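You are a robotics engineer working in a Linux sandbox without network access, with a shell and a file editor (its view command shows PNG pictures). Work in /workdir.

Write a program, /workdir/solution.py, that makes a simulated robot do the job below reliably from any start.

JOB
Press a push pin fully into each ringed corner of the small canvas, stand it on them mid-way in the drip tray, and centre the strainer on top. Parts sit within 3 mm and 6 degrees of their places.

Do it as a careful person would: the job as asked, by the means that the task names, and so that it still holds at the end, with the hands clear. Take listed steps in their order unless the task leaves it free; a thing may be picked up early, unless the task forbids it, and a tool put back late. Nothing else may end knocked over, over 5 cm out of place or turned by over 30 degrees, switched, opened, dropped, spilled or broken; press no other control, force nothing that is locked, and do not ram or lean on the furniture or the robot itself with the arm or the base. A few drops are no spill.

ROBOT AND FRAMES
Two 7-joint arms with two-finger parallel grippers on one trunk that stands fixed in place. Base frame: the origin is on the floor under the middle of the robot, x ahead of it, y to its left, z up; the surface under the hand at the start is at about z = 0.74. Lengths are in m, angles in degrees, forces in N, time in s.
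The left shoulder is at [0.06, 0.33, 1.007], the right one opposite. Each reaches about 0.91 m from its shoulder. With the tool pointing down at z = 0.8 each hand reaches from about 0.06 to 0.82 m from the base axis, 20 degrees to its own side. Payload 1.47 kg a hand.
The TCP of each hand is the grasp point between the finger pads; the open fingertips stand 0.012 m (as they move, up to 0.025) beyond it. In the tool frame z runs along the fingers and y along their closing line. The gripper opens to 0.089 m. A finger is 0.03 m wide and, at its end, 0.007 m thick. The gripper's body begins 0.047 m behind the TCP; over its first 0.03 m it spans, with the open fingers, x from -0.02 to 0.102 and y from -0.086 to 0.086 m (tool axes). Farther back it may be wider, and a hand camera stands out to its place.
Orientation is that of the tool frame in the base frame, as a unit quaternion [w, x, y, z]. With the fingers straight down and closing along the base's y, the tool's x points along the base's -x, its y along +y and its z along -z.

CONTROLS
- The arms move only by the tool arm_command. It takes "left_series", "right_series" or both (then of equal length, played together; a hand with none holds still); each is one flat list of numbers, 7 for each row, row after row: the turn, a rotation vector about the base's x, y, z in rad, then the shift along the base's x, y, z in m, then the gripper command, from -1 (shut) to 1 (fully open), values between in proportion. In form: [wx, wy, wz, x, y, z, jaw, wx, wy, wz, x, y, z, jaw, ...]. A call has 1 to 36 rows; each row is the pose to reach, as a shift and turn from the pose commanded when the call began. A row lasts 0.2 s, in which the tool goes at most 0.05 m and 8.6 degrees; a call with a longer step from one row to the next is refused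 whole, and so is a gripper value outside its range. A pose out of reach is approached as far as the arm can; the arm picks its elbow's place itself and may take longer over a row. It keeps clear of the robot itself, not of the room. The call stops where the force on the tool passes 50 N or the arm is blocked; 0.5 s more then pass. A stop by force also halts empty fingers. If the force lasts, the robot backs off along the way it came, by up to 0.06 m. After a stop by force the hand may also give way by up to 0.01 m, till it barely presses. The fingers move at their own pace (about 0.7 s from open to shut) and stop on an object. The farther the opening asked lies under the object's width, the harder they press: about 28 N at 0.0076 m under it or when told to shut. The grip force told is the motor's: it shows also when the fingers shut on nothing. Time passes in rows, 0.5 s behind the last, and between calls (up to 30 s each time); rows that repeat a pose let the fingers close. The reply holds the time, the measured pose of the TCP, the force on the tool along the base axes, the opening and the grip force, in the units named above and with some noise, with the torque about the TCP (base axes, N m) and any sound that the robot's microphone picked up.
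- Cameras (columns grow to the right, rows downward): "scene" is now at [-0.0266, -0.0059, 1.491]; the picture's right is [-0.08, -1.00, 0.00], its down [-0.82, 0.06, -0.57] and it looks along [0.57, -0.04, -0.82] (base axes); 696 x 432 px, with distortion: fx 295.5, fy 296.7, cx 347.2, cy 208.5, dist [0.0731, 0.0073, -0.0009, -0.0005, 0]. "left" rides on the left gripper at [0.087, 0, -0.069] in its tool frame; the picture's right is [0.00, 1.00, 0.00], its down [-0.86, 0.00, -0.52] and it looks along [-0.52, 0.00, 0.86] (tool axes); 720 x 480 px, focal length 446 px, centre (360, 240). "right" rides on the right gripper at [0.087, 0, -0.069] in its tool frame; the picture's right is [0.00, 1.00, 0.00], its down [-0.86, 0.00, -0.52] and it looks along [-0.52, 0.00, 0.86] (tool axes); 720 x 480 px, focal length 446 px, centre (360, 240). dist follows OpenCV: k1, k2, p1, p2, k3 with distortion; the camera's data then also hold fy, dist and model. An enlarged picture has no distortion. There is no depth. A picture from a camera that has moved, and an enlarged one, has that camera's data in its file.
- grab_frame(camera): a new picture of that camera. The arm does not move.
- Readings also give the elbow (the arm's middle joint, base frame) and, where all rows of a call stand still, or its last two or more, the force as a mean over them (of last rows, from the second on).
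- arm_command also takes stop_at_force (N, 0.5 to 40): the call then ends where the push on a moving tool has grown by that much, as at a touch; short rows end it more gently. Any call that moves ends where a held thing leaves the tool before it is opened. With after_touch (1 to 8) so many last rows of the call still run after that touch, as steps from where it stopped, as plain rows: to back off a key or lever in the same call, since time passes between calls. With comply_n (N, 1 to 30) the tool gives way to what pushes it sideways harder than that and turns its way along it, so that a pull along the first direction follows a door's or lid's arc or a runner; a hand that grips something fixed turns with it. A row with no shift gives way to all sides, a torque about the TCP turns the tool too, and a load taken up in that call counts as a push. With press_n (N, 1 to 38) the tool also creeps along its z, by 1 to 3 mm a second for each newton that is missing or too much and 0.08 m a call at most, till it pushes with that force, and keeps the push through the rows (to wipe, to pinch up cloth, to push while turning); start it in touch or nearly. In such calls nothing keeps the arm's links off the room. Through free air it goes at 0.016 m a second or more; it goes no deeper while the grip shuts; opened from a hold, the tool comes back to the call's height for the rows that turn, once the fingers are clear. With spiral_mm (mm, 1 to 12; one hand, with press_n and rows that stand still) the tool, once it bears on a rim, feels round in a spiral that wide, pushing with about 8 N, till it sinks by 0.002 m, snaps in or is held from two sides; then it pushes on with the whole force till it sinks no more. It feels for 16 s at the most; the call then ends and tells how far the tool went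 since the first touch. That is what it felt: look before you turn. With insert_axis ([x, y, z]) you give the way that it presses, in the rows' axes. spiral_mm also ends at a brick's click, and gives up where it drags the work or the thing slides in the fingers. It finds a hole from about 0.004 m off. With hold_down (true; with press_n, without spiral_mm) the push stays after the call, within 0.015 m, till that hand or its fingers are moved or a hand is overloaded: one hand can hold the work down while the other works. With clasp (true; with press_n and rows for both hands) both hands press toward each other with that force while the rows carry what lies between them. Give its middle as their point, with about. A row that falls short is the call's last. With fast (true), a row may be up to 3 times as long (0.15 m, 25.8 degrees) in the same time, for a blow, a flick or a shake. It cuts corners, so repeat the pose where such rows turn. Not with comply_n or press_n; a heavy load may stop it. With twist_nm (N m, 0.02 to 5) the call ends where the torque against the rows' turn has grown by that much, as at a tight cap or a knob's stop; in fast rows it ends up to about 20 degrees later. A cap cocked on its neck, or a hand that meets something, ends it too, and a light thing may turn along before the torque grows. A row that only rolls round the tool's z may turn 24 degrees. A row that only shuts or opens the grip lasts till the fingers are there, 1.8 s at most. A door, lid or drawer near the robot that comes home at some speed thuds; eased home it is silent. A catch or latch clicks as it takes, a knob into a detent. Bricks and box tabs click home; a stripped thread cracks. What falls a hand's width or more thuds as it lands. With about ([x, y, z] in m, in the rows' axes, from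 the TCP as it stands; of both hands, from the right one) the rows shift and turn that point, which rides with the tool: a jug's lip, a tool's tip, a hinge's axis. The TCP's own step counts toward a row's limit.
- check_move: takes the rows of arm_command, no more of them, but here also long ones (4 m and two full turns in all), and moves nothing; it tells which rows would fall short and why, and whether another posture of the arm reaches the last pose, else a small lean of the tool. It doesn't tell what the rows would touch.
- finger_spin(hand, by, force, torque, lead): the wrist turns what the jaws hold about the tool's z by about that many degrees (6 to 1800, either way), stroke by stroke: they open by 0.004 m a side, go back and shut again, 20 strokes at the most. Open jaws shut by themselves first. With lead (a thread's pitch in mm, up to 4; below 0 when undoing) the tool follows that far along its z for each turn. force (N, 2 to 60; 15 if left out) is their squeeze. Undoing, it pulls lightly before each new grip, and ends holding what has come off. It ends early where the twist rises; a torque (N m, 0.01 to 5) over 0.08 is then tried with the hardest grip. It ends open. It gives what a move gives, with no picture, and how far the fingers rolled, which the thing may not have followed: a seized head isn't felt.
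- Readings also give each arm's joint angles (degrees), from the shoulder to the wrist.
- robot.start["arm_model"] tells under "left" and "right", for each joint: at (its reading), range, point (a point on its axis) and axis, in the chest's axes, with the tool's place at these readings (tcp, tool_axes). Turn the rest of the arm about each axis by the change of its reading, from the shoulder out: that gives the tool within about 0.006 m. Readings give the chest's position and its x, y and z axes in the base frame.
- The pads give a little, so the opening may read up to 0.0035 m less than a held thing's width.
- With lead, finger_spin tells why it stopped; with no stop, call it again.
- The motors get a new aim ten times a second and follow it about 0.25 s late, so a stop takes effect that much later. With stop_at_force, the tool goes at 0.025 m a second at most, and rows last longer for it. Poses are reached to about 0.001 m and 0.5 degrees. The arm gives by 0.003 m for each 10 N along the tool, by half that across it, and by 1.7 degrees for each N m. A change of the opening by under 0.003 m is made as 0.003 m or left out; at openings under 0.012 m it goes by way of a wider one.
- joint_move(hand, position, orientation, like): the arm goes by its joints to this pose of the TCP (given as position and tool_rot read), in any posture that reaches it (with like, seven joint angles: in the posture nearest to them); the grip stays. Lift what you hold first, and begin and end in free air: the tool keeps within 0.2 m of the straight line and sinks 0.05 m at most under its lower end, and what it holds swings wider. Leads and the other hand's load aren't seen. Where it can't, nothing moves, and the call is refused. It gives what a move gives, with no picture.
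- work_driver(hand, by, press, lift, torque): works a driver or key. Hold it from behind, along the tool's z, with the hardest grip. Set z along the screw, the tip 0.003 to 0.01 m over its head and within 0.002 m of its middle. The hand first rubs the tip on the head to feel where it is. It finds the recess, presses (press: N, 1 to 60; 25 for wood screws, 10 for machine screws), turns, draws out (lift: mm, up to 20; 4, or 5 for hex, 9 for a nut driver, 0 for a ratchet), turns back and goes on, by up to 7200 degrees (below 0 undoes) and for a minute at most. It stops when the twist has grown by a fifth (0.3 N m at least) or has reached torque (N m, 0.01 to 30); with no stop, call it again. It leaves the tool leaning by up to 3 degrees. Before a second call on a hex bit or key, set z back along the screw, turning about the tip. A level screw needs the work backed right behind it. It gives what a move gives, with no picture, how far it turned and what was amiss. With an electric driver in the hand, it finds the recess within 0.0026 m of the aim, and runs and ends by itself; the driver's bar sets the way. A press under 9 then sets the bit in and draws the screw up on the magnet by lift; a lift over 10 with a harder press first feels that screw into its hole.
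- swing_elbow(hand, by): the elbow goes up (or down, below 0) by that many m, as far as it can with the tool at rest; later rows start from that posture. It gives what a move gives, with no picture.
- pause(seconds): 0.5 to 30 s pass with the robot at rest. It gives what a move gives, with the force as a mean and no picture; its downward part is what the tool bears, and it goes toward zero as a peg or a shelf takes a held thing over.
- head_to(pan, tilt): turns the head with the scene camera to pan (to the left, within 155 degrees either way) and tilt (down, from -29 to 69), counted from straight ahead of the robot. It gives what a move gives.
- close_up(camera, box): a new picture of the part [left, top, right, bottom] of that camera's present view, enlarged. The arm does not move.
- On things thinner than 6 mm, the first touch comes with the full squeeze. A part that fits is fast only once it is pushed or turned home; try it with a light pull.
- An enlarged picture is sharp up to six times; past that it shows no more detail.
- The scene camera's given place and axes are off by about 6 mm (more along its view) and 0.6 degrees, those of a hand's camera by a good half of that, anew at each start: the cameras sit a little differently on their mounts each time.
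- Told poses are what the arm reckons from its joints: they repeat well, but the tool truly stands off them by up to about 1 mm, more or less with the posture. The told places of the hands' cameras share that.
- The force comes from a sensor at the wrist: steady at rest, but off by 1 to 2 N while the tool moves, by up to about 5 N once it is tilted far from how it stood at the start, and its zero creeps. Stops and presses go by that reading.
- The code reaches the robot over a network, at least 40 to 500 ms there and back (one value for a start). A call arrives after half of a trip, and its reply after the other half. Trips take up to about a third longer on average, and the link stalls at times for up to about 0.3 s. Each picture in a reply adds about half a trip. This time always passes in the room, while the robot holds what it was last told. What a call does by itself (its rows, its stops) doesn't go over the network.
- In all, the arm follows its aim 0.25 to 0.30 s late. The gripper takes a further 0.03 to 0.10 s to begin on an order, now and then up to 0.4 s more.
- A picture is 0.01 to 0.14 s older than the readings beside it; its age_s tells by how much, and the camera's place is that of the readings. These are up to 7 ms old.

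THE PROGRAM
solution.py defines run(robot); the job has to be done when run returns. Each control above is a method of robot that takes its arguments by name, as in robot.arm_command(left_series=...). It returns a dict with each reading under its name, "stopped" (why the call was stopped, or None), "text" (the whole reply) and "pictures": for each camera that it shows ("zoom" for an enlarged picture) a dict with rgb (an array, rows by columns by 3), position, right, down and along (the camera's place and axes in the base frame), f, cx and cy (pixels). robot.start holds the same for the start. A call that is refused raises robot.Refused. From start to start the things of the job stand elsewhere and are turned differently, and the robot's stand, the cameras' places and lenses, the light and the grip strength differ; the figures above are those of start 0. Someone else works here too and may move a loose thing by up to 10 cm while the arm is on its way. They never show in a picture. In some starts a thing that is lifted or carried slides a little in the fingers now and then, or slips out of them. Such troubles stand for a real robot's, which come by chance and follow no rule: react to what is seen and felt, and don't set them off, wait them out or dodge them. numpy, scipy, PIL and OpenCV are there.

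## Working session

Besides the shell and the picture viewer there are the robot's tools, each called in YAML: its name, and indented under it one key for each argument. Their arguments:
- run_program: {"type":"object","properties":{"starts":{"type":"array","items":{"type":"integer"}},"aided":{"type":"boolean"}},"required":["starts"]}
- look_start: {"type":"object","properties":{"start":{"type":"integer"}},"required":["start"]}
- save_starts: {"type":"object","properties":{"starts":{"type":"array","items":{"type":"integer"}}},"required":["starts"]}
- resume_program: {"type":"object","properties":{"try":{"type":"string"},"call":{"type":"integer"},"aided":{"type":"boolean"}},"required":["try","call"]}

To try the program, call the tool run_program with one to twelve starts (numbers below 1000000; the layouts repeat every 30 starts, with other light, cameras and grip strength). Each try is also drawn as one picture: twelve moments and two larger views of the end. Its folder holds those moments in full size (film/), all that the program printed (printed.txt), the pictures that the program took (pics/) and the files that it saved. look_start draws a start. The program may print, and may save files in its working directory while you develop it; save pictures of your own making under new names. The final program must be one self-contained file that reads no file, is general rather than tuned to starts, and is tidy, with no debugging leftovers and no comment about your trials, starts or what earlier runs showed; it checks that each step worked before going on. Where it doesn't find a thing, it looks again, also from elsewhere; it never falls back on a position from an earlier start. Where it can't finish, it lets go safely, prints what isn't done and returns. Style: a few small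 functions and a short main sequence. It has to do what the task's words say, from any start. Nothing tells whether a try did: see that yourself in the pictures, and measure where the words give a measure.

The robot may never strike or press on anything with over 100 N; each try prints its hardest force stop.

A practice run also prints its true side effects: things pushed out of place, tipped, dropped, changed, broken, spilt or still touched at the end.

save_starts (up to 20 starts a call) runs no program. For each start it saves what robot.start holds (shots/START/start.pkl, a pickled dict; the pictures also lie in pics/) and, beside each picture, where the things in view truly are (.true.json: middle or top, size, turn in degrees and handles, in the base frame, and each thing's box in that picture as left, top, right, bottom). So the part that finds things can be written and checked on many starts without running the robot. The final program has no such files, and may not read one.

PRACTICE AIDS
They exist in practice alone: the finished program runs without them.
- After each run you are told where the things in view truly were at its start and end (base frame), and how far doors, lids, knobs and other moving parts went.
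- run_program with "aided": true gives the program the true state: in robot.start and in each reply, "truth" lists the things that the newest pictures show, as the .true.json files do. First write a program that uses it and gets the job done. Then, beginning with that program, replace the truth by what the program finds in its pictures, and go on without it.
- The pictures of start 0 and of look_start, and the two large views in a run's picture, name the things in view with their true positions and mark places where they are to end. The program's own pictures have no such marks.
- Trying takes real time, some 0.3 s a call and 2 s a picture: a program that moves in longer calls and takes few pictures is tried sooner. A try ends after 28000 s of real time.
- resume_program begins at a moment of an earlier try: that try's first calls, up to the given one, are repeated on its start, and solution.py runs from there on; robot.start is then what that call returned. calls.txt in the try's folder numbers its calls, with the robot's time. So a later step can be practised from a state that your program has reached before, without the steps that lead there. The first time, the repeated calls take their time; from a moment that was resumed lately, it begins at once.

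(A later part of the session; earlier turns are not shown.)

run_program:
  starts: [2,6,8,10,12,13,14,15,16,18,20,22]
  aided: true

```text
start 2: the program ran to its end; ended at 722 s after 461 calls; force stops 0; side effects: none; picture: runs/023_start2/film.png
truly, at the start (base frame, m): small white canvas middle [0.476, -0.091, 0.748], turned -15.0 degrees; pouring strainer middle [0.778, -0.115, 0.757], turned -131.0 degrees; large push pin middle [0.632, 0.011, 0.751], turned 116.0 degrees; large push pin middle [0.589, 0.067, 0.747], turned 163.0 degrees; large push pin middle [0.579, 0.115, 0.747], turned -31.0 degrees; large push pin middle [0.685, -0.041, 0.751], turned 98.0 degrees; canvas leaflet middle [0.636, 0.345, 0.873], turned -11.0 degrees; cork block middle [0.485, 0.097, 0.75], turned 0.0 degrees; drip tray middle [0.705, 0.052, 0.747], turned 0.0 degrees
truly, at the end (base frame, m): small white canvas middle [0.703, 0.051, 0.773], turned 89.0 degrees; pouring strainer middle [0.704, 0.05, 0.799], turned -116.0 degrees; large push pin middle [0.766, 0.112, 0.759], turned 66.0 degrees; canvas leaflet middle [0.636, 0.345, 0.873], turned -11.0 degrees; cork block middle [0.485, 0.097, 0.75], turned 0.0 degrees

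start 6: the program ran to its end; ended at 513 s after 359 calls; force stops 0; side effects: none; picture: runs/023_start6/film.png
truly, at the start (base frame, m): small white canvas middle [0.433, -0.04, 0.748], turned -123.0 degrees; pouring strainer middle [0.573, -0.274, 0.757], turned -107.0 degrees; large push pin middle [0.652, 0.083, 0.747], turned -152.0 degrees; large push pin middle [0.465, 0.113, 0.747], turned 97.0 degrees; large push pin middle [0.633, -0.061, 0.751], turned -76.0 degrees; large push pin middle [0.588, -0.132, 0.751], turned -49.0 degrees; cork block middle [0.553, 0.079, 0.75], turned -45.0 degrees; canvas leaflet middle [0.828, 0.143, 0.873], turned -58.0 degrees; drip tray middle [0.677, -0.108, 0.747], turned -45.0 degrees
truly, at the end (base frame, m): small white canvas middle [0.676, -0.109, 0.773], turned -135.0 degrees; pouring strainer middle [0.677, -0.109, 0.798], turned -94.0 degrees; large push pin middle [0.676, -0.021, 0.759], turned -141.0 degrees

start 8: the program ran to its end; ended at 887 s after 603 calls; force stops 0; side effects: none; picture: runs/023_start8/film.png
truly, at the start (base frame, m): small white canvas middle [0.363, -0.077, 0.748], turned -94.0 degrees; pouring strainer middle [0.695, -0.128, 0.757], turned 60.0 degrees; large push pin middle [0.449, -0.013, 0.754], turned 98.0 degrees; large push pin middle [0.476, 0.143, 0.747], turned -161.0 degrees; large push pin middle [0.571, -0.174, 0.747], turned -17.0 degrees; large push pin middle [0.586, 0.033, 0.751], turned -44.0 degrees; canvas leaflet middle [0.547, 0.35, 0.873], turned -7.0 degrees; drip tray middle [0.605, 0.052, 0.747], turned 0.0 degrees; cork block middle [0.385, 0.097, 0.75], turned 0.0 degrees; long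 divider middle [0.855, 0.071, 0.775], turned 0.0 degrees; short divider middle [0.855, 0.039, 0.775], turned 0.0 degrees; medium divider middle [0.855, 0.007, 0.775], turned 0.0 degrees; slotted block middle [0.855, 0.007, 0.751], turned 0.0 degrees; short divider middle [0.855, -0.025, 0.775], turned 0.0 degrees; medium divider middle [0.855, -0.057, 0.775], turned 0.0 degrees
truly, at the end (base frame, m): small white canvas middle [0.459, -0.102, 0.757], turned -80.0 degrees; pouring strainer middle [0.695, -0.128, 0.757], turned 60.0 degrees; large push pin middle [0.508, -0.031, 0.778], turned 49.0 degrees; large push pin middle [0.528, -0.153, 0.778], turned -16.0 degrees; large push pin middle [0.386, -0.052, 0.764], turned -97.0 degrees; large push pin middle [0.407, -0.174, 0.764], turned -105.0 degrees; canvas leaflet middle [0.547, 0.35, 0.873], turned -7.0 degrees; cork block middle [0.385, 0.097, 0.75], turned 0.0 degrees
Mishap: the right arm was held up on its way (stopped (right hand): the held thing left the tool; the commanded pose is now the measured one).
Mishap: the canvas is no longer where it was.
Mishap: the canvas is no longer where it was.
Mishap: the canvas is no longer where it was.
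Mishap: the canvas is no longer where it was.
Mishap: the canvas is no longer where it was.
Mishap: the canvas is no longer where it was.
Mishap: the canvas is no longer where it was.
Mishap: the canvas is no longer where it was.
Mishap: the canvas is no longer where it was.
Not done: the canvas with the strainer on top doesn't stand in the middle of the tray.

start 10: the program crashed; ended at 934 s after 582 calls; force stops 0; side effects: none; picture: runs/023_start10/film.png
truly, at the start (base frame, m): small white canvas middle [0.386, -0.087, 0.748], turned 108.0 degrees; pouring strainer middle [0.685, -0.153, 0.757], turned -138.0 degrees; large push pin middle [0.553, 0.078, 0.751], turned 83.0 degrees; large push pin middle [0.467, 0.037, 0.747], turned -70.0 degrees; large push pin middle [0.649, -0.068, 0.747], turned -117.0 degrees; large push pin middle [0.562, -0.073, 0.747], turned 122.0 degrees; canvas leaflet middle [0.547, 0.32, 0.873], turned 1.0 degrees; cork block middle [0.385, 0.097, 0.75], turned 0.0 degrees; drip tray middle [0.605, 0.052, 0.747], turned 0.0 degrees
truly, at the end (base frame, m): small white canvas middle [0.455, -0.157, 0.748], turned 123.0 degrees; large push pin middle [0.473, -0.071, 0.763], turned 2.0 degrees; large push pin middle [0.369, -0.139, 0.763], turned -75.0 degrees; large push pin middle [0.541, -0.175, 0.763], turned -135.0 degrees; large push pin middle [0.437, -0.242, 0.763], turned 79.0 degrees; cork block middle [0.385, 0.097, 0.75], turned 0.0 degrees; drip tray middle [0.605, 0.05, 0.747], turned 0.0 degrees; canvas leaflet middle [0.547, 0.32, 0.873], turned 1.0 degrees
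Mishap: the left hand finds no free way.
Mishap: the right arm was held up on its way (stopped (right hand): the held thing left the tool; the commanded pose is now the measured one).
Mishap: the canvas is no longer where it was.
Mishap: the canvas is no longer where it was.
Mishap: the canvas is no longer where it was.
Mishap: the canvas is no longer where it was.
Mishap: the canvas is no longer where it was.
Mishap: the canvas is no longer where it was.
Mishap: the canvas is no longer where it was.
Mishap: the canvas is no longer where it was.
too many troubles

start 12: the program ran to its end; ended at 705 s after 444 calls; force stops 0; side effects: none; picture: runs/023_start12/film.png
truly, at the start (base frame, m): small white canvas middle [0.411, -0.023, 0.748], turned -1.0 degrees; pouring strainer middle [0.653, -0.138, 0.757], turned 50.0 degrees; large push pin middle [0.328, 0.179, 0.747], turned -136.0 degrees; large push pin middle [0.587, 0.127, 0.751], turned -87.0 degrees; large push pin middle [0.649, 0.096, 0.751], turned 145.0 degrees; large push pin middle [0.516, 0.063, 0.747], turned -105.0 degrees; canvas leaflet middle [0.552, 0.307, 0.873], turned 1.0 degrees; cork block middle [0.435, 0.097, 0.75], turned 0.0 degrees; drip tray middle [0.655, 0.052, 0.747], turned 0.0 degrees
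truly, at the end (base frame, m): small white canvas middle [0.655, 0.051, 0.773], turned 90.0 degrees; pouring strainer middle [0.655, 0.051, 0.798], turned 65.0 degrees; large push pin middle [0.593, -0.011, 0.759], turned 125.0 degrees; large push pin middle [0.716, -0.011, 0.759], turned -175.0 degrees; large push pin middle [0.716, 0.113, 0.759], turned -76.0 degrees; canvas leaflet middle [0.552, 0.307, 0.873], turned 1.0 degrees; cork block middle [0.435, 0.097, 0.75], turned 0.0 degrees
Mishap: a pin is no longer where it was.

start 13: the program ran to its end; ended at 936 s after 586 calls; force stops 0; side effects: none; picture: runs/023_start13/film.png
truly, at the start (base frame, m): small white canvas middle [0.398, -0.054, 0.748], turned -2.0 degrees; pouring strainer middle [0.654, -0.144, 0.757], turned -173.0 degrees; large push pin middle [0.413, -0.151, 0.747], turned 106.0 degrees; large push pin middle [0.477, 0.153, 0.747], turned -146.0 degrees; large push pin middle [0.45, 0.167, 0.747], turned 126.0 degrees; large push pin middle [0.525, 0.119, 0.751], turned -178.0 degrees; canvas leaflet middle [0.523, 0.318, 0.873], turned -2.0 degrees; cork block middle [0.385, 0.097, 0.75], turned 0.0 degrees; medium divider middle [0.855, -0.057, 0.775], turned 0.0 degrees; drip tray middle [0.605, 0.052, 0.747], turned 0.0 degrees; short divider middle [0.855, -0.025, 0.775], turned 0.0 degrees; medium divider middle [0.855, 0.007, 0.775], turned 0.0 degrees; slotted block middle [0.855, 0.007, 0.751], turned 0.0 degrees; short divider middle [0.855, 0.039, 0.775], turned 0.0 degrees; long divider middle [0.855, 0.071, 0.775], turned 0.0 degrees
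truly, at the end (base frame, m): small white canvas middle [0.607, 0.052, 0.773], turned 179.0 degrees; pouring strainer middle [0.608, 0.052, 0.798], turned -157.0 degrees; large push pin middle [0.546, 0.115, 0.759], turned -67.0 degrees; canvas leaflet middle [0.523, 0.318, 0.873], turned -2.0 degrees; cork block middle [0.385, 0.097, 0.75], turned 0.0 degrees
Mishap: a pin is no longer where it was.
Mishap: the hands can't meet.
Mishap: the left hand finds no free way.

start 14: the program ran to its end; ended at 707 s after 428 calls; force stops 0; side effects: none; picture: runs/023_start14/film.png
truly, at the start (base frame, m): small white canvas middle [0.407, -0.064, 0.748], turned 29.0 degrees; pouring strainer middle [0.543, -0.207, 0.757], turned 71.0 degrees; large push pin middle [0.548, 0.028, 0.747], turned -171.0 degrees; large push pin middle [0.436, 0.105, 0.747], turned -120.0 degrees; large push pin middle [0.508, 0.181, 0.747], turned -86.0 degrees; large push pin middle [0.613, 0.15, 0.747], turned 68.0 degrees; cork block middle [0.553, 0.079, 0.75], turned -45.0 degrees; canvas leaflet middle [0.822, 0.158, 0.873], turned -42.0 degrees; drip tray middle [0.677, -0.108, 0.747], turned -45.0 degrees
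truly, at the end (base frame, m): small white canvas middle [0.676, -0.109, 0.773], turned 45.0 degrees; pouring strainer middle [0.676, -0.108, 0.798], turned 75.0 degrees; large push pin middle [0.763, -0.109, 0.759], turned 84.0 degrees

start 15: the program ran to its end; ended at 563 s after 412 calls; force stops 0; side effects: none; picture: runs/023_start15/film.png
truly, at the start (base frame, m): small white canvas middle [0.444, 0.057, 0.748], turned 141.0 degrees; pouring strainer middle [0.64, -0.27, 0.757], turned 52.0 degrees; large push pin middle [0.707, 0.049, 0.751], turned 100.0 degrees; large push pin middle [0.52, 0.231, 0.747], turned -92.0 degrees; large push pin middle [0.652, 0.039, 0.751], turned -159.0 degrees; large push pin middle [0.503, -0.177, 0.747], turned 166.0 degrees; cork block middle [0.553, 0.15, 0.75], turned -45.0 degrees; drip tray middle [0.677, -0.038, 0.747], turned -45.0 degrees; canvas leaflet middle [0.814, 0.223, 0.873], turned -53.0 degrees
truly, at the end (base frame, m): small white canvas middle [0.672, -0.042, 0.773], turned -45.0 degrees; pouring strainer middle [0.673, -0.043, 0.799], turned 69.0 degrees; large push pin middle [0.673, 0.046, 0.759], turned 11.0 degrees; cork block middle [0.553, 0.15, 0.75], turned -45.0 degrees

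start 16: the program ran to its end; ended at 806 s after 510 calls; force stops 0; side effects: none; picture: runs/023_start16/film.png
truly, at the start (base frame, m): small white canvas middle [0.431, -0.025, 0.748], turned -165.0 degrees; pouring strainer middle [0.598, -0.083, 0.757], turned 24.0 degrees; large push pin middle [0.36, 0.22, 0.747], turned 28.0 degrees; large push pin middle [0.521, 0.188, 0.747], turned -18.0 degrees; large push pin middle [0.6, 0.047, 0.751], turned -45.0 degrees; large push pin middle [0.637, 0.022, 0.751], turned -180.0 degrees; canvas leaflet middle [0.552, 0.407, 0.873], turned -5.0 degrees; cork block middle [0.435, 0.147, 0.75], turned 0.0 degrees; drip tray middle [0.655, 0.102, 0.747], turned 0.0 degrees
truly, at the end (base frame, m): small white canvas middle [0.657, 0.102, 0.774], turned -1.0 degrees; pouring strainer middle [0.657, 0.102, 0.799], turned 40.0 degrees; large push pin middle [0.594, 0.041, 0.758], turned 41.0 degrees; canvas leaflet middle [0.552, 0.407, 0.873], turned -5.0 degrees; cork block middle [0.435, 0.147, 0.75], turned 0.0 degrees
Mishap: the fingers met something on their way to a pin.
Mishap: the left hand doesn't hold the canvas.

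start 18: the program ran to its end; ended at 938 s after 544 calls; force stops 0; side effects: none; picture: runs/023_start18/film.png
truly, at the start (base frame, m): small white canvas middle [0.373, -0.049, 0.748], turned 137.0 degrees; pouring strainer middle [0.624, -0.152, 0.757], turned -8.0 degrees; large push pin middle [0.476, 0.164, 0.747], turned -50.0 degrees; large push pin middle [0.534, 0.13, 0.751], turned 94.0 degrees; large push pin middle [0.481, -0.091, 0.747], turned -87.0 degrees; large push pin middle [0.588, -0.026, 0.751], turned -70.0 degrees; canvas leaflet middle [0.501, 0.346, 0.873], turned 1.0 degrees; cork block middle [0.385, 0.097, 0.75], turned 0.0 degrees; drip tray middle [0.605, 0.052, 0.747], turned 0.0 degrees
truly, at the end (base frame, m): small white canvas middle [0.607, 0.047, 0.773], turned -90.0 degrees; pouring strainer middle [0.608, 0.047, 0.798], turned 8.0 degrees; large push pin middle [0.669, 0.109, 0.759], turned -104.0 degrees; canvas leaflet middle [0.501, 0.346, 0.873], turned 1.0 degrees; cork block middle [0.385, 0.097, 0.75], turned 0.0 degrees
Mishap: the fingers met something on their way to a pin.
Mishap: the fingers met something on their way to a pin.
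Mishap: the fingers met something on their way to a pin.
Mishap: the fingers met something on their way to a pin.

start 20: the program ran to its end; ended at 783 s after 559 calls; force stops 0; side effects: none; picture: runs/023_start20/film.png
truly, at the start (base frame, m): small white canvas middle [0.429, -0.027, 0.748], turned 136.0 degrees; pouring strainer middle [0.553, -0.212, 0.757], turned 151.0 degrees; large push pin middle [0.584, 0.217, 0.747], turned 156.0 degrees; large push pin middle [0.596, 0.159, 0.747], turned -176.0 degrees; large push pin middle [0.538, -0.147, 0.747], turned -167.0 degrees; large push pin middle [0.496, -0.091, 0.747], turned 160.0 degrees; cork block middle [0.553, 0.079, 0.75], turned -45.0 degrees; drip tray middle [0.677, -0.108, 0.747], turned -45.0 degrees
truly, at the end (base frame, m): small white canvas middle [0.679, -0.11, 0.773], turned -136.0 degrees; pouring strainer middle [0.679, -0.11, 0.798], turned 159.0 degrees; large push pin middle [0.767, -0.112, 0.759], turned -153.0 degrees
Mishap: a pin is no longer where it was.
Mishap: the fingers don't fit round a pin.

start 22: the program ran to its end; ended at 576 s after 401 calls; force stops 0; side effects: none; picture: runs/023_start22/film.png
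truly, at the start (base frame, m): small white canvas middle [0.383, -0.022, 0.748], turned 75.0 degrees; pouring strainer middle [0.648, -0.07, 0.757], turned -116.0 degrees; large push pin middle [0.589, -0.089, 0.747], turned -178.0 degrees; large push pin middle [0.514, -0.026, 0.747], turned -129.0 degrees; large push pin middle [0.299, 0.215, 0.747], turned -52.0 degrees; large push pin middle [0.365, 0.093, 0.747], turned -175.0 degrees; canvas leaflet middle [0.572, 0.378, 0.873], turned 9.0 degrees; cork block middle [0.385, 0.147, 0.75], turned 0.0 degrees; drip tray middle [0.605, 0.102, 0.747], turned 0.0 degrees
truly, at the end (base frame, m): small white canvas middle [0.605, 0.103, 0.773], turned 0.0 degrees; pouring strainer middle [0.605, 0.102, 0.799], turned -107.0 degrees; canvas leaflet middle [0.572, 0.378, 0.873], turned 9.0 degrees; cork block middle [0.385, 0.147, 0.75], turned 0.0 degrees
```

```bash
cd /workdir; for s in 8 10 15 18; do echo "== $s"; grep -v "peek\|checkpoint\| press \| top \| held " runs/023_start$s/log.txt | cut -c1-230 | head -42; done
```

```text
== 8
[12 20s r22] survey Spot([364.6 -78.6],85.8) None Spot([603.6  49.1],-0.2) Spot([ 698.1 -131.6],0.0) Spot([383.2  96.1],-0.2) Spot([554.  245.9],-6.8) 4
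[40 75s r91] survey Spot([364.  -76.9],86.0) None Spot([604.   51.3],-0.0) Spot([ 697.1 -128.7],0.0) Spot([383.9  98.5],-0.0) Spot([530.  254.3],-6.7) 4
[40 75s r93] loose [[0.572, -0.18, 0.75], [0.581, 0.028, 0.75], [0.652, 0.01, 0.75], [0.473, 0.147, 0.75], [0.451, -0.012, 0.75]]
[45 89s r103] grasp right collar 15.8 Pin([ 573.1 -169.1  747.5],[0.26 0.97 0.03]) 0
[129 192s r203] grasp right collar 15.8 Pin([590.4  37.5 751.5],[0.68 0.73 0.03]) 0
[219 308s r347] grasp left body 10.0 Pin([477.3 137.6 747.5],[ 0.34 -0.94  0.03]) 0
[244 338s r376] grasp left collar 15.8 Pin([555.6  87.  751.5],[-0.25 -0.97  0.03]) 0
[328 442s r536] grasp right collar 15.4 Pin([453.3 -12.9 760.8],[-0.01 -0.    1.  ]) 0
[425 565s r725] survey Spot([369.3 -79.3],87.3) None Spot([603.   53.2],-0.7) Spot([ 697.3 -128.6],0.0) Spot([384.2  98.6],0.0) Spot([557.9 251.2],-6.7) 4
[426 572s r730] plan left 180 [ 0.3693 -0.0793  0.88  ] [[-0.24, 0.94, -0.24], [-0.71, 0.0, 0.71], [0.66, 0.34, 0.66]]
[429 577s r735] canvas Spot([369.3 -79.3],87.3) Spot([367.4 -79.7],87.3)
[446 605s r782] lower ('right', array([0.603 , 0.0472, 0.781 ]), 269.2744465115922, 39, -1)
[447 606s r785] heard: thud
[460 624s r808] survey Spot([ 461.3 -103.7],9.6) None Spot([601.9  53.9],-1.0) Spot([ 697.2 -129. ],0.0) Spot([384.   98.8],0.1) Spot([556.  251.6],-6.7) 4
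[461 631s r812] plan left 270 [ 0.4613 -0.1037  0.88  ] [[0.0, 1.0, -0.0], [-0.71, 0.0, 0.71], [0.71, 0.0, 0.71]]
[464 636s r815] TROUBLE the canvas is no longer where it was
[477 656s r834] survey Spot([ 461.3 -103.3],9.7) None Spot([601.8  54.2],-0.9) Spot([ 697.2 -128.7],0.0) Spot([383.8  99. ],0.0) Spot([556.  251.8],-6.7) 4
[478 663s r836] plan left 270 [ 0.4613 -0.1033  0.88  ] [[0.0, 1.0, -0.0], [-0.71, 0.0, 0.71], [0.71, 0.0, 0.71]]
[481 668s r839] TROUBLE the canvas is no longer where it was
[494 687s r856] survey Spot([ 461.3 -103.5],9.7) None Spot([601.8  54. ],-0.9) Spot([ 697.  -128.8],0.0) Spot([383.9  98.7],0.0) Spot([532.  254.2],-6.8) 4
[495 694s r859] plan left 270 [ 0.4613 -0.1035  0.88  ] [[0.0, 1.0, -0.0], [-0.71, 0.0, 0.71], [0.71, 0.0, 0.71]]
[498 699s r862] TROUBLE the canvas is no longer where it was
[511 717s r878] survey Spot([ 461.5 -103.2],9.7) None Spot([601.7  54.1],-0.9) Spot([ 697.5 -128.5],-0.0) Spot([383.9  98.3],-0.1) Spot([532.  254.1],-6.8) 4
[512 724s r881] plan left 270 [ 0.4615 -0.1032  0.88  ] [[0.0, 1.0, -0.0], [-0.71, 0.0, 0.71], [0.71, 0.0, 0.71]]
[515 727s r884] TROUBLE the canvas is no longer where it was
[528 747s r905] survey Spot([ 461.4 -103.1],9.6) None Spot([601.7  53.8],-1.0) Spot([ 697.3 -128.5],0.0) Spot([384.2  98.6],0.0) Spot([532.  254.2],-6.7) 4
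[529 755s r909] plan left 270 [ 0.4614 -0.1031  0.88  ] [[0.0, 1.0, -0.0], [-0.71, 0.0, 0.71], [0.71, 0.0, 0.71]]
[532 759s r913] TROUBLE the canvas is no longer where it was
[545 777s r935] survey Spot([ 461.3 -103.6],9.6) None Spot([601.8  54. ],-1.0) Spot([ 697.1 -128.9],0.0) Spot([384.1  98.6],0.0) Spot([555.9 251.4],-6.7) 4
[546 786s r940] plan left 270 [ 0.4613 -0.1036  0.88  ] [[0.0, 1.0, -0.0], [-0.71, 0.0, 0.71], [0.71, 0.0, 0.71]]
[549 791s r944] TROUBLE the canvas is no longer where it was
[562 810s r968] survey Spot([ 461.  -103.3],9.7) None Spot([601.7  54.1],-1.0) Spot([ 696.9 -128.5],-0.0) Spot([384.   98.6],0.1) Spot([555.9 251.4],-6.7) 4
[563 818s r972] plan left 270 [ 0.461  -0.1033  0.88  ] [[0.0, 1.0, -0.0], [-0.71, 0.0, 0.71], [0.71, 0.0, 0.71]]
[566 822s r975] TROUBLE the canvas is no longer where it was
[579 840s r993] survey Spot([ 461.2 -103.4],9.7) None Spot([601.8  54. ],-0.9) Spot([ 696.9 -128.4],0.0) Spot([384.   98.4],0.0) Spot([530.  254.3],-6.7) 4
[580 848s r997] plan left 270 [ 0.4612 -0.1034  0.88  ] [[0.0, 1.0, -0.0], [-0.71, 0.0, 0.71], [0.71, 0.0, 0.71]]
[583 852s r1002] TROUBLE the canvas is no longer where it was
[596 871s r1028] survey Spot([ 461.4 -103.3],9.7) None Spot([601.6  54. ],-0.9) Spot([ 697.2 -128.5],0.0) Spot([384.1  98.7],-0.0) Spot([532.  254.3],-6.7) 4
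[597 878s r1033] plan left 270 [ 0.4614 -0.1033  0.88  ] [[0.0, 1.0, -0.0], [-0.71, 0.0, 0.71], [0.71, 0.0, 0.71]]
[600 882s r1038] TROUBLE the canvas is no longer where it was
[603 886s r1042] END
== 10
[12 20s r29] survey Spot([385.2 -86. ],18.2) None Spot([608.1  53.9],0.2) Spot([ 684.5 -153.4],-0.0) Spot([388.3 100.4],0.1) Spot([558.  226.2],1.4) 4
[41 80s r91] survey Spot([385.4 -86.2],18.3) None Spot([605.9  51.6],0.2) Spot([ 684.5 -153.3],0.0) Spot([386.   98.4],0.2) Spot([556.  224.1],1.4) 4
[41 80s r91] loose [[0.559, 0.076, 0.75], [0.655, 0.01, 0.75], [0.463, 0.035, 0.75], [0.565, -0.07, 0.75], [0.644, -0.065, 0.75]]
[45 92s r100] grasp left collar 15.8 Pin([548.2  78.1 751.5],[-0.99  0.1   0.03]) 0
[119 196s r196] grasp right body 11.9 Pin([471.6  39.3 747.5],[0.93 0.36 0.03]) 0
[141 225s r228] grasp right collar 15.8 Pin([568.2  14.4 751.5],[0.85 0.52 0.03]) 0
[206 310s r327] grasp right collar 10.8 Pin([556.9 -75.  747.5],[-0.84 -0.55  0.03]) 0
[268 391s r439] grasp right body 10.0 Pin([653.1 -69.2 747.5],[ 0.89 -0.45  0.03]) 0
[287 419s r472] grasp right collar 15.8 Pin([553.7  -2.1 751.5],[-0.83 -0.56  0.03]) 0
[299 436s r493] TROUBLE the left hand finds no free way
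[326 487s r564] survey Spot([388.9 -87. ],18.2) None Spot([606.2  50.4],0.6) Spot([ 684.3 -153.2],0.0) Spot([387.8  95.7],0.3) Spot([556.  224.5],1.4) 7
[326 487s r564] loose [[0.655, 0.009, 0.75], [0.562, 0.007, 0.75]]
[337 512s r592] grasp right collar 13.4 Pin([552.2   2.  751.5],[-0.81 -0.59  0.03]) 0
[408 612s r725] survey Spot([389.  -86.8],18.3) None Spot([604.5  50.6],0.3) Spot([ 684.3 -153.4],0.0) Spot([386.2  98.5],0.2) Spot([560.  224.3],1.4) 4
[409 622s r731] plan left 270 [ 0.389  -0.0868  0.88  ] [[0.0, 1.0, -0.0], [-0.71, 0.0, 0.71], [0.71, 0.0, 0.71]]
[412 627s r735] canvas Spot([389.  -86.8],18.3) Spot([390.4 -87.7],18.6)
[428 652s r771] lower ('right', array([0.5985, 0.0506, 0.781 ]), 180.25084613187806, 39, 1)
[429 654s r773] heard: thud, thud, thud
[442 670s r792] survey Spot([ 454.1 -156.6],33.0) None Spot([606.2  50.1],0.6) Spot([ 684.3 -153.5],0.0) Spot([385.9  98.5],0.1) Spot([556.  224.3],1.4) 4
[443 678s r795] plan left 270 [ 0.4541 -0.1566  0.88  ] [[0.0, 1.0, -0.0], [-0.71, 0.0, 0.71], [0.71, 0.0, 0.71]]
[446 682s r799] TROUBLE the canvas is no longer where it was
[459 700s r815] survey Spot([ 454.2 -156.5],32.9) None Spot([606.4  49.9],0.6) Spot([ 684.5 -153.4],0.0) Spot([385.9  98.4],0.2) Spot([556.  224.1],1.4) 4
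[460 707s r818] plan left 270 [ 0.4542 -0.1565  0.88  ] [[0.0, 1.0, -0.0], [-0.71, 0.0, 0.71], [0.71, 0.0, 0.71]]
[463 712s r821] TROUBLE the canvas is no longer where it was
[476 731s r838] survey Spot([ 454.  -156.4],33.0) None Spot([606.4  49.9],0.6) Spot([ 684.1 -153.3],0.0) Spot([386.2  98.5],0.2) Spot([556.  224.3],1.4) 4
[477 739s r841] plan left 270 [ 0.454  -0.1564  0.88  ] [[0.0, 1.0, -0.0], [-0.71, 0.0, 0.71], [0.71, 0.0, 0.71]]
[480 744s r844] TROUBLE the canvas is no longer where it was
[493 765s r861] survey Spot([ 454.1 -156.2],33.0) None Spot([606.4  50.2],0.6) Spot([ 684.3 -153.1],0.0) Spot([385.7  98.7],0.2) Spot([556.  224.4],1.4) 4
[494 773s r864] plan left 270 [ 0.4541 -0.1562  0.88  ] [[0.0, 1.0, -0.0], [-0.71, 0.0, 0.71], [0.71, 0.0, 0.71]]
[497 777s r868] TROUBLE the canvas is no longer where it was
[510 796s r890] survey Spot([ 454.3 -156.4],32.9) None Spot([606.4  50.3],0.6) Spot([ 684.5 -153.3],0.0) Spot([385.9  98.3],0.2) Spot([556. 224.],1.4) 4
[511 805s r894] plan left 270 [ 0.4543 -0.1564  0.88  ] [[0.0, 1.0, -0.0], [-0.71, 0.0, 0.71], [0.71, 0.0, 0.71]]
[514 809s r897] TROUBLE the canvas is no longer where it was
[527 827s r916] survey Spot([ 454.  -156.2],32.9) None Spot([606.4  50.3],0.6) Spot([ 684.2 -153.1],0.0) Spot([385.9  98.2],0.1) Spot([556.  223.9],1.4) 4
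[528 835s r920] plan left 270 [ 0.454  -0.1562  0.88  ] [[0.0, 1.0, -0.0], [-0.71, 0.0, 0.71], [0.71, 0.0, 0.71]]
[531 839s r924] TROUBLE the canvas is no longer where it was
[544 859s r946] survey Spot([ 454.  -156.4],33.0) None Spot([606.4  50.3],0.6) Spot([ 684.2 -153.3],0.0) Spot([386.   98.6],0.1) Spot([556.  224.3],1.4) 4
[545 867s r950] plan left 270 [ 0.454  -0.1564  0.88  ] [[0.0, 1.0, -0.0], [-0.71, 0.0, 0.71], [0.71, 0.0, 0.71]]
[548 871s r953] TROUBLE the canvas is no longer where it was
[561 890s r971] survey Spot([ 454.1 -156.6],32.9) None Spot([606.2  50.2],0.6) Spot([ 684.3 -153.5],-0.0) Spot([385.7  98.6],0.1) Spot([556.  224.4],1.4) 4
[562 897s r974] plan left 270 [ 0.4541 -0.1566  0.88  ] [[0.0, 1.0, -0.0], [-0.71, 0.0, 0.71], [0.71, 0.0, 0.71]]
[565 902s r979] TROUBLE the canvas is no longer where it was
== 15
[15 20s r29] survey Spot([446.6  50. ],51.0) None Spot([681.4 -39.5],45.2) Spot([ 643.  -275.7],0.0) Spot([556.2 151.7],135.2) Spot([739.7 171.8],-53.2) 4
[43 70s r87] survey Spot([444.6  55.5],50.9) None Spot([676.9 -35.6],45.1) Spot([ 641.1 -271.5],-0.0) Spot([554.9 151.5],134.9) Spot([738.2 166.1],-53.4) 4
[43 70s r88] loose [[0.503, -0.174, 0.75], [0.679, -0.103, 0.75], [0.65, 0.045, 0.75], [0.515, 0.232, 0.75], [0.713, 0.052, 0.75]]
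[48 83s r98] grasp right collar 15.8 Pin([ 503.2 -183.   747.5],[-0.1  -0.99  0.03]) 0
[115 165s r178] grasp right collar 15.8 Pin([655.1  33.6 751.5],[ 0.38 -0.92  0.03]) 0
[177 241s r275] grasp left body 10.0 Pin([525.2 231.7 747.5],[ 1.   -0.02  0.03]) 0
[197 269s r304] grasp right collar 15.8 Pin([602.1 -41.8 751.5],[-0.43 -0.9   0.03]) 0
[265 351s r399] grasp right collar 13.4 Pin([699.8  47.8 751.5],[-0.98 -0.21  0.03]) 0
[335 440s r537] survey Spot([449.9  53.4],51.5) None Spot([673.9 -40.2],46.0) Spot([ 641.4 -271.4],0.0) Spot([554.8  21.3],46.4) Spot([736.3 168.2],-53.3) 4
[336 448s r543] plan left 180 [0.4499 0.0534 0.88  ] [[0.24, 0.94, -0.24], [-0.66, 0.34, 0.66], [0.71, 0.0, 0.71]]
[339 451s r548] canvas Spot([449.9  53.4],51.5) Spot([449.   54.8],51.6)
[356 476s r594] lower ('right', array([ 0.6698, -0.0445,  0.781 ]), 225.98825648272754, 39, -1)
[361 486s r617] touch [0.4411 0.3084 0.3533] [ 0.2  0.1 -0.3] [([0.693, -0.02, 0.809], 141, -44.0)]
[367 500s r632] standing Spot([672.9 -41.2],45.3) Spot([674.6 -42.4],45.8) [([0.672, -0.041, 0.773], 180, -45.0)] [([0.673, -0.042, 0.747], 0, -44.0)]
[367 500s r632] nudge 3 [ 0.343  -2.1142] 0.0 [0. 0. 0. 0.]
[377 515s r646] standing Spot([673.  -43.7],44.2) Spot([674.4 -42.5],45.8) [([0.672, -0.043, 0.773], 180, -46.0)] [([0.673, -0.042, 0.747], 0, -44.0)]
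[377 515s r646] nudge 0 [ 1.7948 -0.1416] 1.636777523635466 [0.     0.     0.     0.2647]
[387 530s r660] standing Spot([673.5 -42.5],44.9) Spot([674.5 -42.4],45.8) [([0.672, -0.042, 0.773], 180, -45.0)] [([0.673, -0.042, 0.747], 0, -44.0)]
[389 531s r663] standing Spot([673.3 -42.7],44.8) Spot([674.3 -42.6],45.8) [([0.672, -0.042, 0.773], 180, -45.0)] [([0.673, -0.042, 0.747], 0, -44.0)]
[393 538s r669] strainer Spot([ 641.4 -271.4],0.0) Spot([ 640.2 -270.6],0.0) 0.95 [([0.64, -0.27, 0.757], 0, 52.0)]
[406 554s r688] strainer touch [-0.1122 -0.1254  1.    ] [0.6 0.1 0.5]
[411 560s r695] standing Spot([673.4 -42.6],44.8) Spot([674.4 -42.4],45.8) [([0.672, -0.042, 0.773], 180, -45.0)] [([0.673, -0.042, 0.747], 0, -44.0)]
[412 563s r697] END
== 18
[12 20s r23] survey Spot([374.9 -50.8],46.9) None Spot([604.2  48.1],0.2) Spot([ 623.9 -153.7],0.0) Spot([384.2  95.4],0.3) Spot([502.  245.8],1.5) 4
[40 81s r82] survey Spot([373.8 -49.2],46.9) None Spot([605.5  51. ],-0.0) Spot([ 624.  -152.5],0.0) Spot([385.2  97.9],0.3) Spot([502.  248.8],1.6) 4
[40 81s r83] loose [[0.472, 0.16, 0.75], [0.477, -0.092, 0.75], [0.541, 0.13, 0.75], [0.585, -0.03, 0.75]]
[44 93s r92] grasp left collar 13.5 Pin([480.5 167.2 747.5],[0.75 0.67 0.03]) 0
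[51 103s r100] TROUBLE the fingers met something on their way to a pin
[73 142s r147] survey Spot([373.7 -49.2],46.9) None Spot([605.7  50.5],0.2) Spot([ 624.8 -153. ],0.0) Spot([386.9  94. ],0.4) Spot([502.  248.7],1.6) 7
[73 142s r148] loose [[0.477, -0.092, 0.75], [0.539, 0.129, 0.75], [0.585, -0.03, 0.75], [0.473, 0.16, 0.75]]
[78 160s r159] grasp right collar 15.8 Pin([487.  -89.6 747.5],[1.   0.08 0.03]) 0
[133 241s r247] grasp left body 5.7 Pin([529.3 128.4 751.5],[-1.   -0.09  0.03]) 0
[157 280s r285] grasp left collar 15.8 Pin([569.6  90.2 751.5],[ 0.9  -0.44  0.03]) 0
[218 364s r388] grasp right collar 13.3 Pin([594.5 -24.4 751.5],[0.94 0.34 0.03]) 0
[281 453s r514] grasp left collar 14.2 Pin([480.8 167.3 747.5],[0.75 0.67 0.03]) 0
[288 465s r525] TROUBLE the fingers met something on their way to a pin
[311 507s r591] survey Spot([379.4 -51.2],47.4) None Spot([606.6  47.5],0.5) Spot([ 624.7 -152.7],0.0) Spot([387.1  94.2],0.1) Spot([502.  248.6],1.5) 7
[311 507s r592] loose [[0.473, 0.16, 0.75]]
[315 520s r607] grasp left collar 13.4 Pin([480.7 167.2 747.5],[0.75 0.67 0.03]) 0
[325 534s r620] TROUBLE the fingers met something on their way to a pin
[347 576s r675] survey Spot([379.6 -51.1],47.4) None Spot([607.5  46.6],0.4) Spot([ 625.  -152.8],0.0) Spot([387.1  94.1],0.1) Spot([502.  248.8],1.6) 7
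[347 576s r675] loose [[0.472, 0.16, 0.75]]
[351 589s r688] grasp left collar 13.4 Pin([480.8 167.2 747.5],[0.75 0.67 0.03]) 0
[360 604s r699] TROUBLE the fingers met something on their way to a pin
[382 649s r754] survey Spot([379.9 -52.5],47.7) None Spot([607.4  46.3],0.3) Spot([ 624.9 -152.9],0.0) Spot([386.3  94.5],0.2) Spot([502.  248.5],1.6) 7
[382 649s r754] loose [[0.473, 0.16, 0.75]]
[386 662s r765] grasp left collar 13.3 Pin([480.8 167.2 747.5],[0.74 0.67 0.03]) 0
[450 752s r847] survey Spot([381.2 -52. ],47.7) None Spot([608.8  46.3],0.1) Spot([ 624.5 -153.2],0.0) Spot([385.6  97.9],0.3) Spot([502.  248.6],1.6) 4
[451 760s r850] plan left 180 [ 0.3812 -0.052   0.88  ] [[0.0, 1.0, -0.0], [-0.71, 0.0, 0.71], [0.71, 0.0, 0.71]]
[454 764s r852] canvas Spot([381.2 -52. ],47.7) Spot([380.8 -51. ],47.9)
[470 790s r880] lower ('right', array([0.6028, 0.0463, 0.781 ]), 180.0974236245442, 39, 1)
[476 802s r898] touch [ 0.667  -1.2847 -0.0467] [ 0.5 -0.7  1. ] [([0.636, 0.045, 0.809], 141, -90.0)]
[478 809s r905] REFUSED joint_move it found no way there; nothing moved right [ 49.  20.   3. 125. -94.  38.  42.] [ -0. -34.  -0. 126.  -0.  88.  -0.]
[486 841s r925] standing Spot([608.1  44.9],0.5) Spot([608.7  47.4],0.1) [([0.607, 0.045, 0.773], 180, -90.0)] [([0.608, 0.047, 0.747], 0, 0.0)]
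[486 841s r925] nudge 1 [0.6154 2.5047] -0.0 [0. 0. 0. 0.]
[496 858s r939] standing Spot([607.1  53.9],2.0) Spot([608.9  47.2],0.1) [([0.606, 0.054, 0.773], 180, -88.0)] [([0.608, 0.047, 0.747], 0, 0.0)]
[496 858s r939] nudge 3 [ 1.762  -6.7323] -1.8716762229613622 [ 0. -2.  0.  0.]
[508 880s r954] standing Spot([606.7  47.2],0.2) Spot([608.9  47.4],0.1) [([0.606, 0.047, 0.773], 180, -90.0)] [([0.608, 0.047, 0.747], 0, 0.0)]
[508 880s r954] nudge 0 [2.1426 0.1711] -0.0 [ 0.     -2.      0.      0.0113]
[518 896s r964] standing Spot([608.4  46.9],0.2) Spot([609.   47.2],0.1) [([0.607, 0.047, 0.773], 180, -90.0)] [([0.608, 0.047, 0.747], 0, 0.0)]
[520 898s r966] standing Spot([607.9  47. ],0.2) Spot([608.6  47.2],0.1) [([0.607, 0.047, 0.773], 180, -90.0)] [([0.608, 0.047, 0.747], 0, 0.0)]
[524 906s r971] strainer Spot([ 624.5 -153.2],0.0) Spot([ 623.7 -151.5],0.0) 0.8333333333333334 [([0.624, -0.152, 0.757], 0, -8.0)]
[538 927s r991] strainer touch [-0.0517  0.3864  0.7   ] [-0.1 -0.4  1.4]
[543 934s r1001] standing Spot([607.9  46.9],0.2) Spot([608.6  47.2],0.1) [([0.607, 0.047, 0.773], 180, -90.0)] [([0.608, 0.047, 0.747], 0, 0.0)]
[544 937s r1003] END
```

View /workdir/runs/023_start8/film.png

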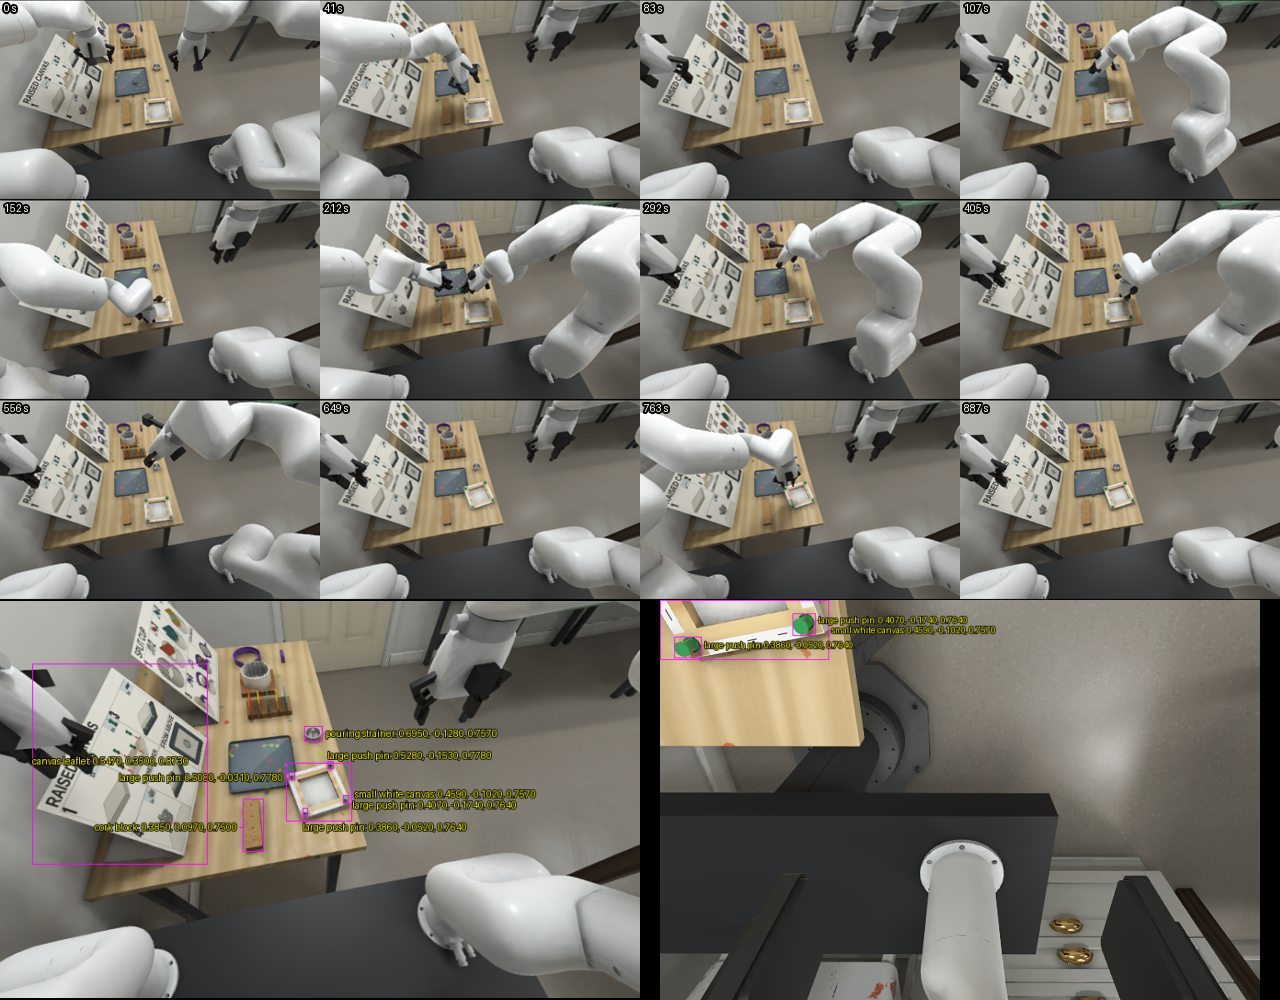

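```bash
cd /workdir; for s in 8 10 13 18; do echo "== $s"; grep -A8 " plan " runs/023_start$s/log.txt | head -8 | cut -c1-260; done; sed -n 432,450p runs/023_start8/calls.txt | tr '\n' ';'; echo; sed -n 415,432p runs/023_start10/calls.txt | tr '\n' ';'; ls runs/023_start8/pics/*.png | awk -F/ '{print $NF}' | tr '\n' ' ' | tail -c 1300
```

```text
== 8
[426 572s r730] plan left 180 [ 0.3693 -0.0793  0.88  ] [[-0.24, 0.94, -0.24], [-0.71, 0.0, 0.71], [0.66, 0.34, 0.66]]
[429 577s r735] canvas Spot([369.3 -79.3],87.3) Spot([367.4 -79.7],87.3)
[440 595s r765] peek ('right', 'left') {'left': (26.0, [-0.2, 0.2, -1.4]), 'right': (49.9, [0.4, 0.5, -1.0])} [([0.372, -0.086, 0.874], 48, -109.0)]
[446 605s r782] lower ('right', array([0.603 , 0.0472, 0.781 ]), 269.2744465115922, 39, -1)
[447 606s r785] heard: thud
[447 606s r785] STOP stopped (right hand): the held thing left the tool; the commanded pose is now the measured one
[447 606s r785] TROUBLE the right arm was held up on its way (stopped (right hand): the held thing left the tool; the commanded pose is now the measured one)
[460 624s r808] survey Spot([ 461.3 -103.7],9.6) None Spot([601.9  53.9],-1.0) Spot([ 697.2 -129. ],0.0) Spot([384.   98.8],0.1) Spot([556.  251.6],-6.7) 4
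== 10
[409 622s r731] plan left 270 [ 0.389  -0.0868  0.88  ] [[0.0, 1.0, -0.0], [-0.71, 0.0, 0.71], [0.71, 0.0, 0.71]]
[412 627s r735] canvas Spot([389.  -86.8],18.3) Spot([390.4 -87.7],18.6)
[422 642s r758] peek ('right', 'left') {'left': (26.0, [0.1, -0.4, -1.1]), 'right': (50.0, [-0.2, 0.4, -0.3])} [([0.388, -0.093, 0.873], 45, 90.0)]
[428 652s r771] lower ('right', array([0.5985, 0.0506, 0.781 ]), 180.25084613187806, 39, 1)
[429 654s r773] heard: thud, thud, thud
[429 654s r773] STOP stopped (right hand): the held thing left the tool; the commanded pose is now the measured one
[429 654s r773] TROUBLE the right arm was held up on its way (stopped (right hand): the held thing left the tool; the commanded pose is now the measured one)
[442 670s r792] survey Spot([ 454.1 -156.6],33.0) None Spot([606.2  50.1],0.6) Spot([ 684.3 -153.5],0.0) Spot([385.9  98.5],0.1) Spot([556.  224.3],1.4) 4
== 13
[477 759s r876] plan left 180 [ 0.4033 -0.0546  0.88  ] [[0.24, 0.94, -0.24], [-0.66, 0.34, 0.66], [0.71, 0.0, 0.71]]
[480 763s r879] canvas Spot([403.3 -54.6],87.6) Spot([403.7 -53.6],87.5)
[491 782s r905] peek ('right', 'left') {'left': (26.0, [-0.7, 0.4, -1.2]), 'right': (49.5, [-1.3, -0.1, 0.6])} [([0.405, -0.061, 0.873], 45, 20.0)]
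[497 794s r919] lower ('right', array([0.6075, 0.0476, 0.781 ]), 270.0930114906287, 39, -1)
[501 800s r930] peek ('right',) {'left': (45.2, [-0.4, 0.7, -0.4]), 'right': (16.8, [-1.3, 0.3, -0.3])} [([0.607, 0.081, 0.859], 141, -180.0)]
[503 805s r935] touch [ 0.2142 -0.0496 -0.3467] [-1.4  0.1  0.6] [([0.608, 0.082, 0.809], 141, 180.0)]
[509 818s r949] standing Spot([607.6  51.8],-0.4) Spot([606.5  52.8],0.3) [([0.608, 0.052, 0.773], 180, 179.0)] [([0.607, 0.053, 0.747], 0, 0.0)]
[509 818s r949] nudge 2 [-1.1594  0.9654] 0.0 [0. 0. 0. 0.]
== 18
[451 760s r850] plan left 180 [ 0.3812 -0.052   0.88  ] [[0.0, 1.0, -0.0], [-0.71, 0.0, 0.71], [0.71, 0.0, 0.71]]
[454 764s r852] canvas Spot([381.2 -52. ],47.7) Spot([380.8 -51. ],47.9)
[464 779s r866] peek ('right', 'left') {'left': (26.0, [0.5, 1.2, -1.0]), 'right': (50.4, [0.5, -0.8, 1.3])} [([0.38, -0.059, 0.874], 45, 180.0)]
[470 790s r880] lower ('right', array([0.6028, 0.0463, 0.781 ]), 180.0974236245442, 39, 1)
[474 796s r892] peek ('right',) {'left': (45.2, [0.3, 1.1, 0.1]), 'right': (16.8, [0.5, -1.1, 0.1])} [([0.635, 0.046, 0.859], 141, -90.0)]
[476 802s r898] touch [ 0.667  -1.2847 -0.0467] [ 0.5 -0.7  1. ] [([0.636, 0.045, 0.809], 141, -90.0)]
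[478 809s r905] REFUSED joint_move it found no way there; nothing moved right [ 49.  20.   3. 125. -94.  38.  42.] [ -0. -34.  -0. 126.  -0.  88.  -0.]
[486 841s r925] standing Spot([608.1  44.9],0.5) Spot([608.7  47.4],0.1) [([0.607, 0.045, 0.773], 180, -90.0)] [([0.608, 0.047, 0.747], 0, 0.0)]
432 583.0 s arm_command;433 584.0 s arm_command;434 585.5 s arm_command;435 588.9 s joint_move;436 590.4 s arm_command;437 592.7 s joint_move;438 594.9 s joint_move;439 595.1 s grab_frame;440 595.3 s grab_frame;441 596.2 s arm_command;442 598.1 s arm_command;443 599.6 s arm_command;444 600.8 s arm_command;445 602.1 s arm_command;446 605.0 s joint_move;447 606.4 s joint_move;448 607.5 s arm_command;449 608.8 s arm_command;450 612.0 s joint_move;
415 632.6 s arm_command;416 633.8 s arm_command;417 635.3 s arm_command;418 638.3 s joint_move;419 639.9 s arm_command;420 641.8 s joint_move;421 642.0 s grab_frame;422 642.3 s grab_frame;423 643.4 s arm_command;424 645.7 s arm_command;425 647.2 s arm_command;426 648.6 s arm_command;427 649.9 s arm_command;428 652.5 s joint_move;429 653.9 s joint_move;430 655.1 s arm_command;431 656.4 s arm_command;432 658.5 s joint_move;18_left.png 020_left.png 023_left.png 027_left.png 031_right.png 033_right.png 036_right.png 040_right.png 042_right.png 045_right.png 048_left.png 051_left.png 055_zoom.png 058_zoom.png 063_zoom.png 077_zoom.png 078_zoom.png 093_zoom.png 094_zoom.png 153_zoom.png 155_zoom.png 159_zoom.png 172_zoom.png 173_zoom.png 183_zoom.png 184_zoom.png 244_zoom.png 246_zoom.png 248_zoom.png 251_zoom.png 254_zoom.png 258_zoom.png 278_zoom.png 280_zoom.png 285_zoom.png 296_zoom.png 297_zoom.png 310_zoom.png 311_zoom.png 367_zoom.png 369_zoom.png 375_zoom.png 387_zoom.png 388_zoom.png 402_zoom.png 403_zoom.png 464_right.png 466_right.png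 469_left.png 471_left.png 475_left.png 486_right.png 487_left.png 499_right.png 502_right.png 506_left.png 508_left.png 512_left.png 517_right.png 519_right.png 524_left.png 526_left.png 530_left.png 535_right.png 537_right.png 542_left.png 544_left.png 548_left.png 553_right.png 555_right.png 559_left.png 561_left.png 566_left.png 571_right.png 573_right.png 577_left.png 579_left.png 583_left.png 589_right.png 591_right.png 595_left.png 597_left.png 601_left.png 606_right.png 608_right.png 613_left.png 615_left.png 619_left.png 624_right.png 626_right.png 630_left.png 632_left.png 637_left.png 642_right.png 644_right.png 648_left.png 650_left.png 654_left.png 
```

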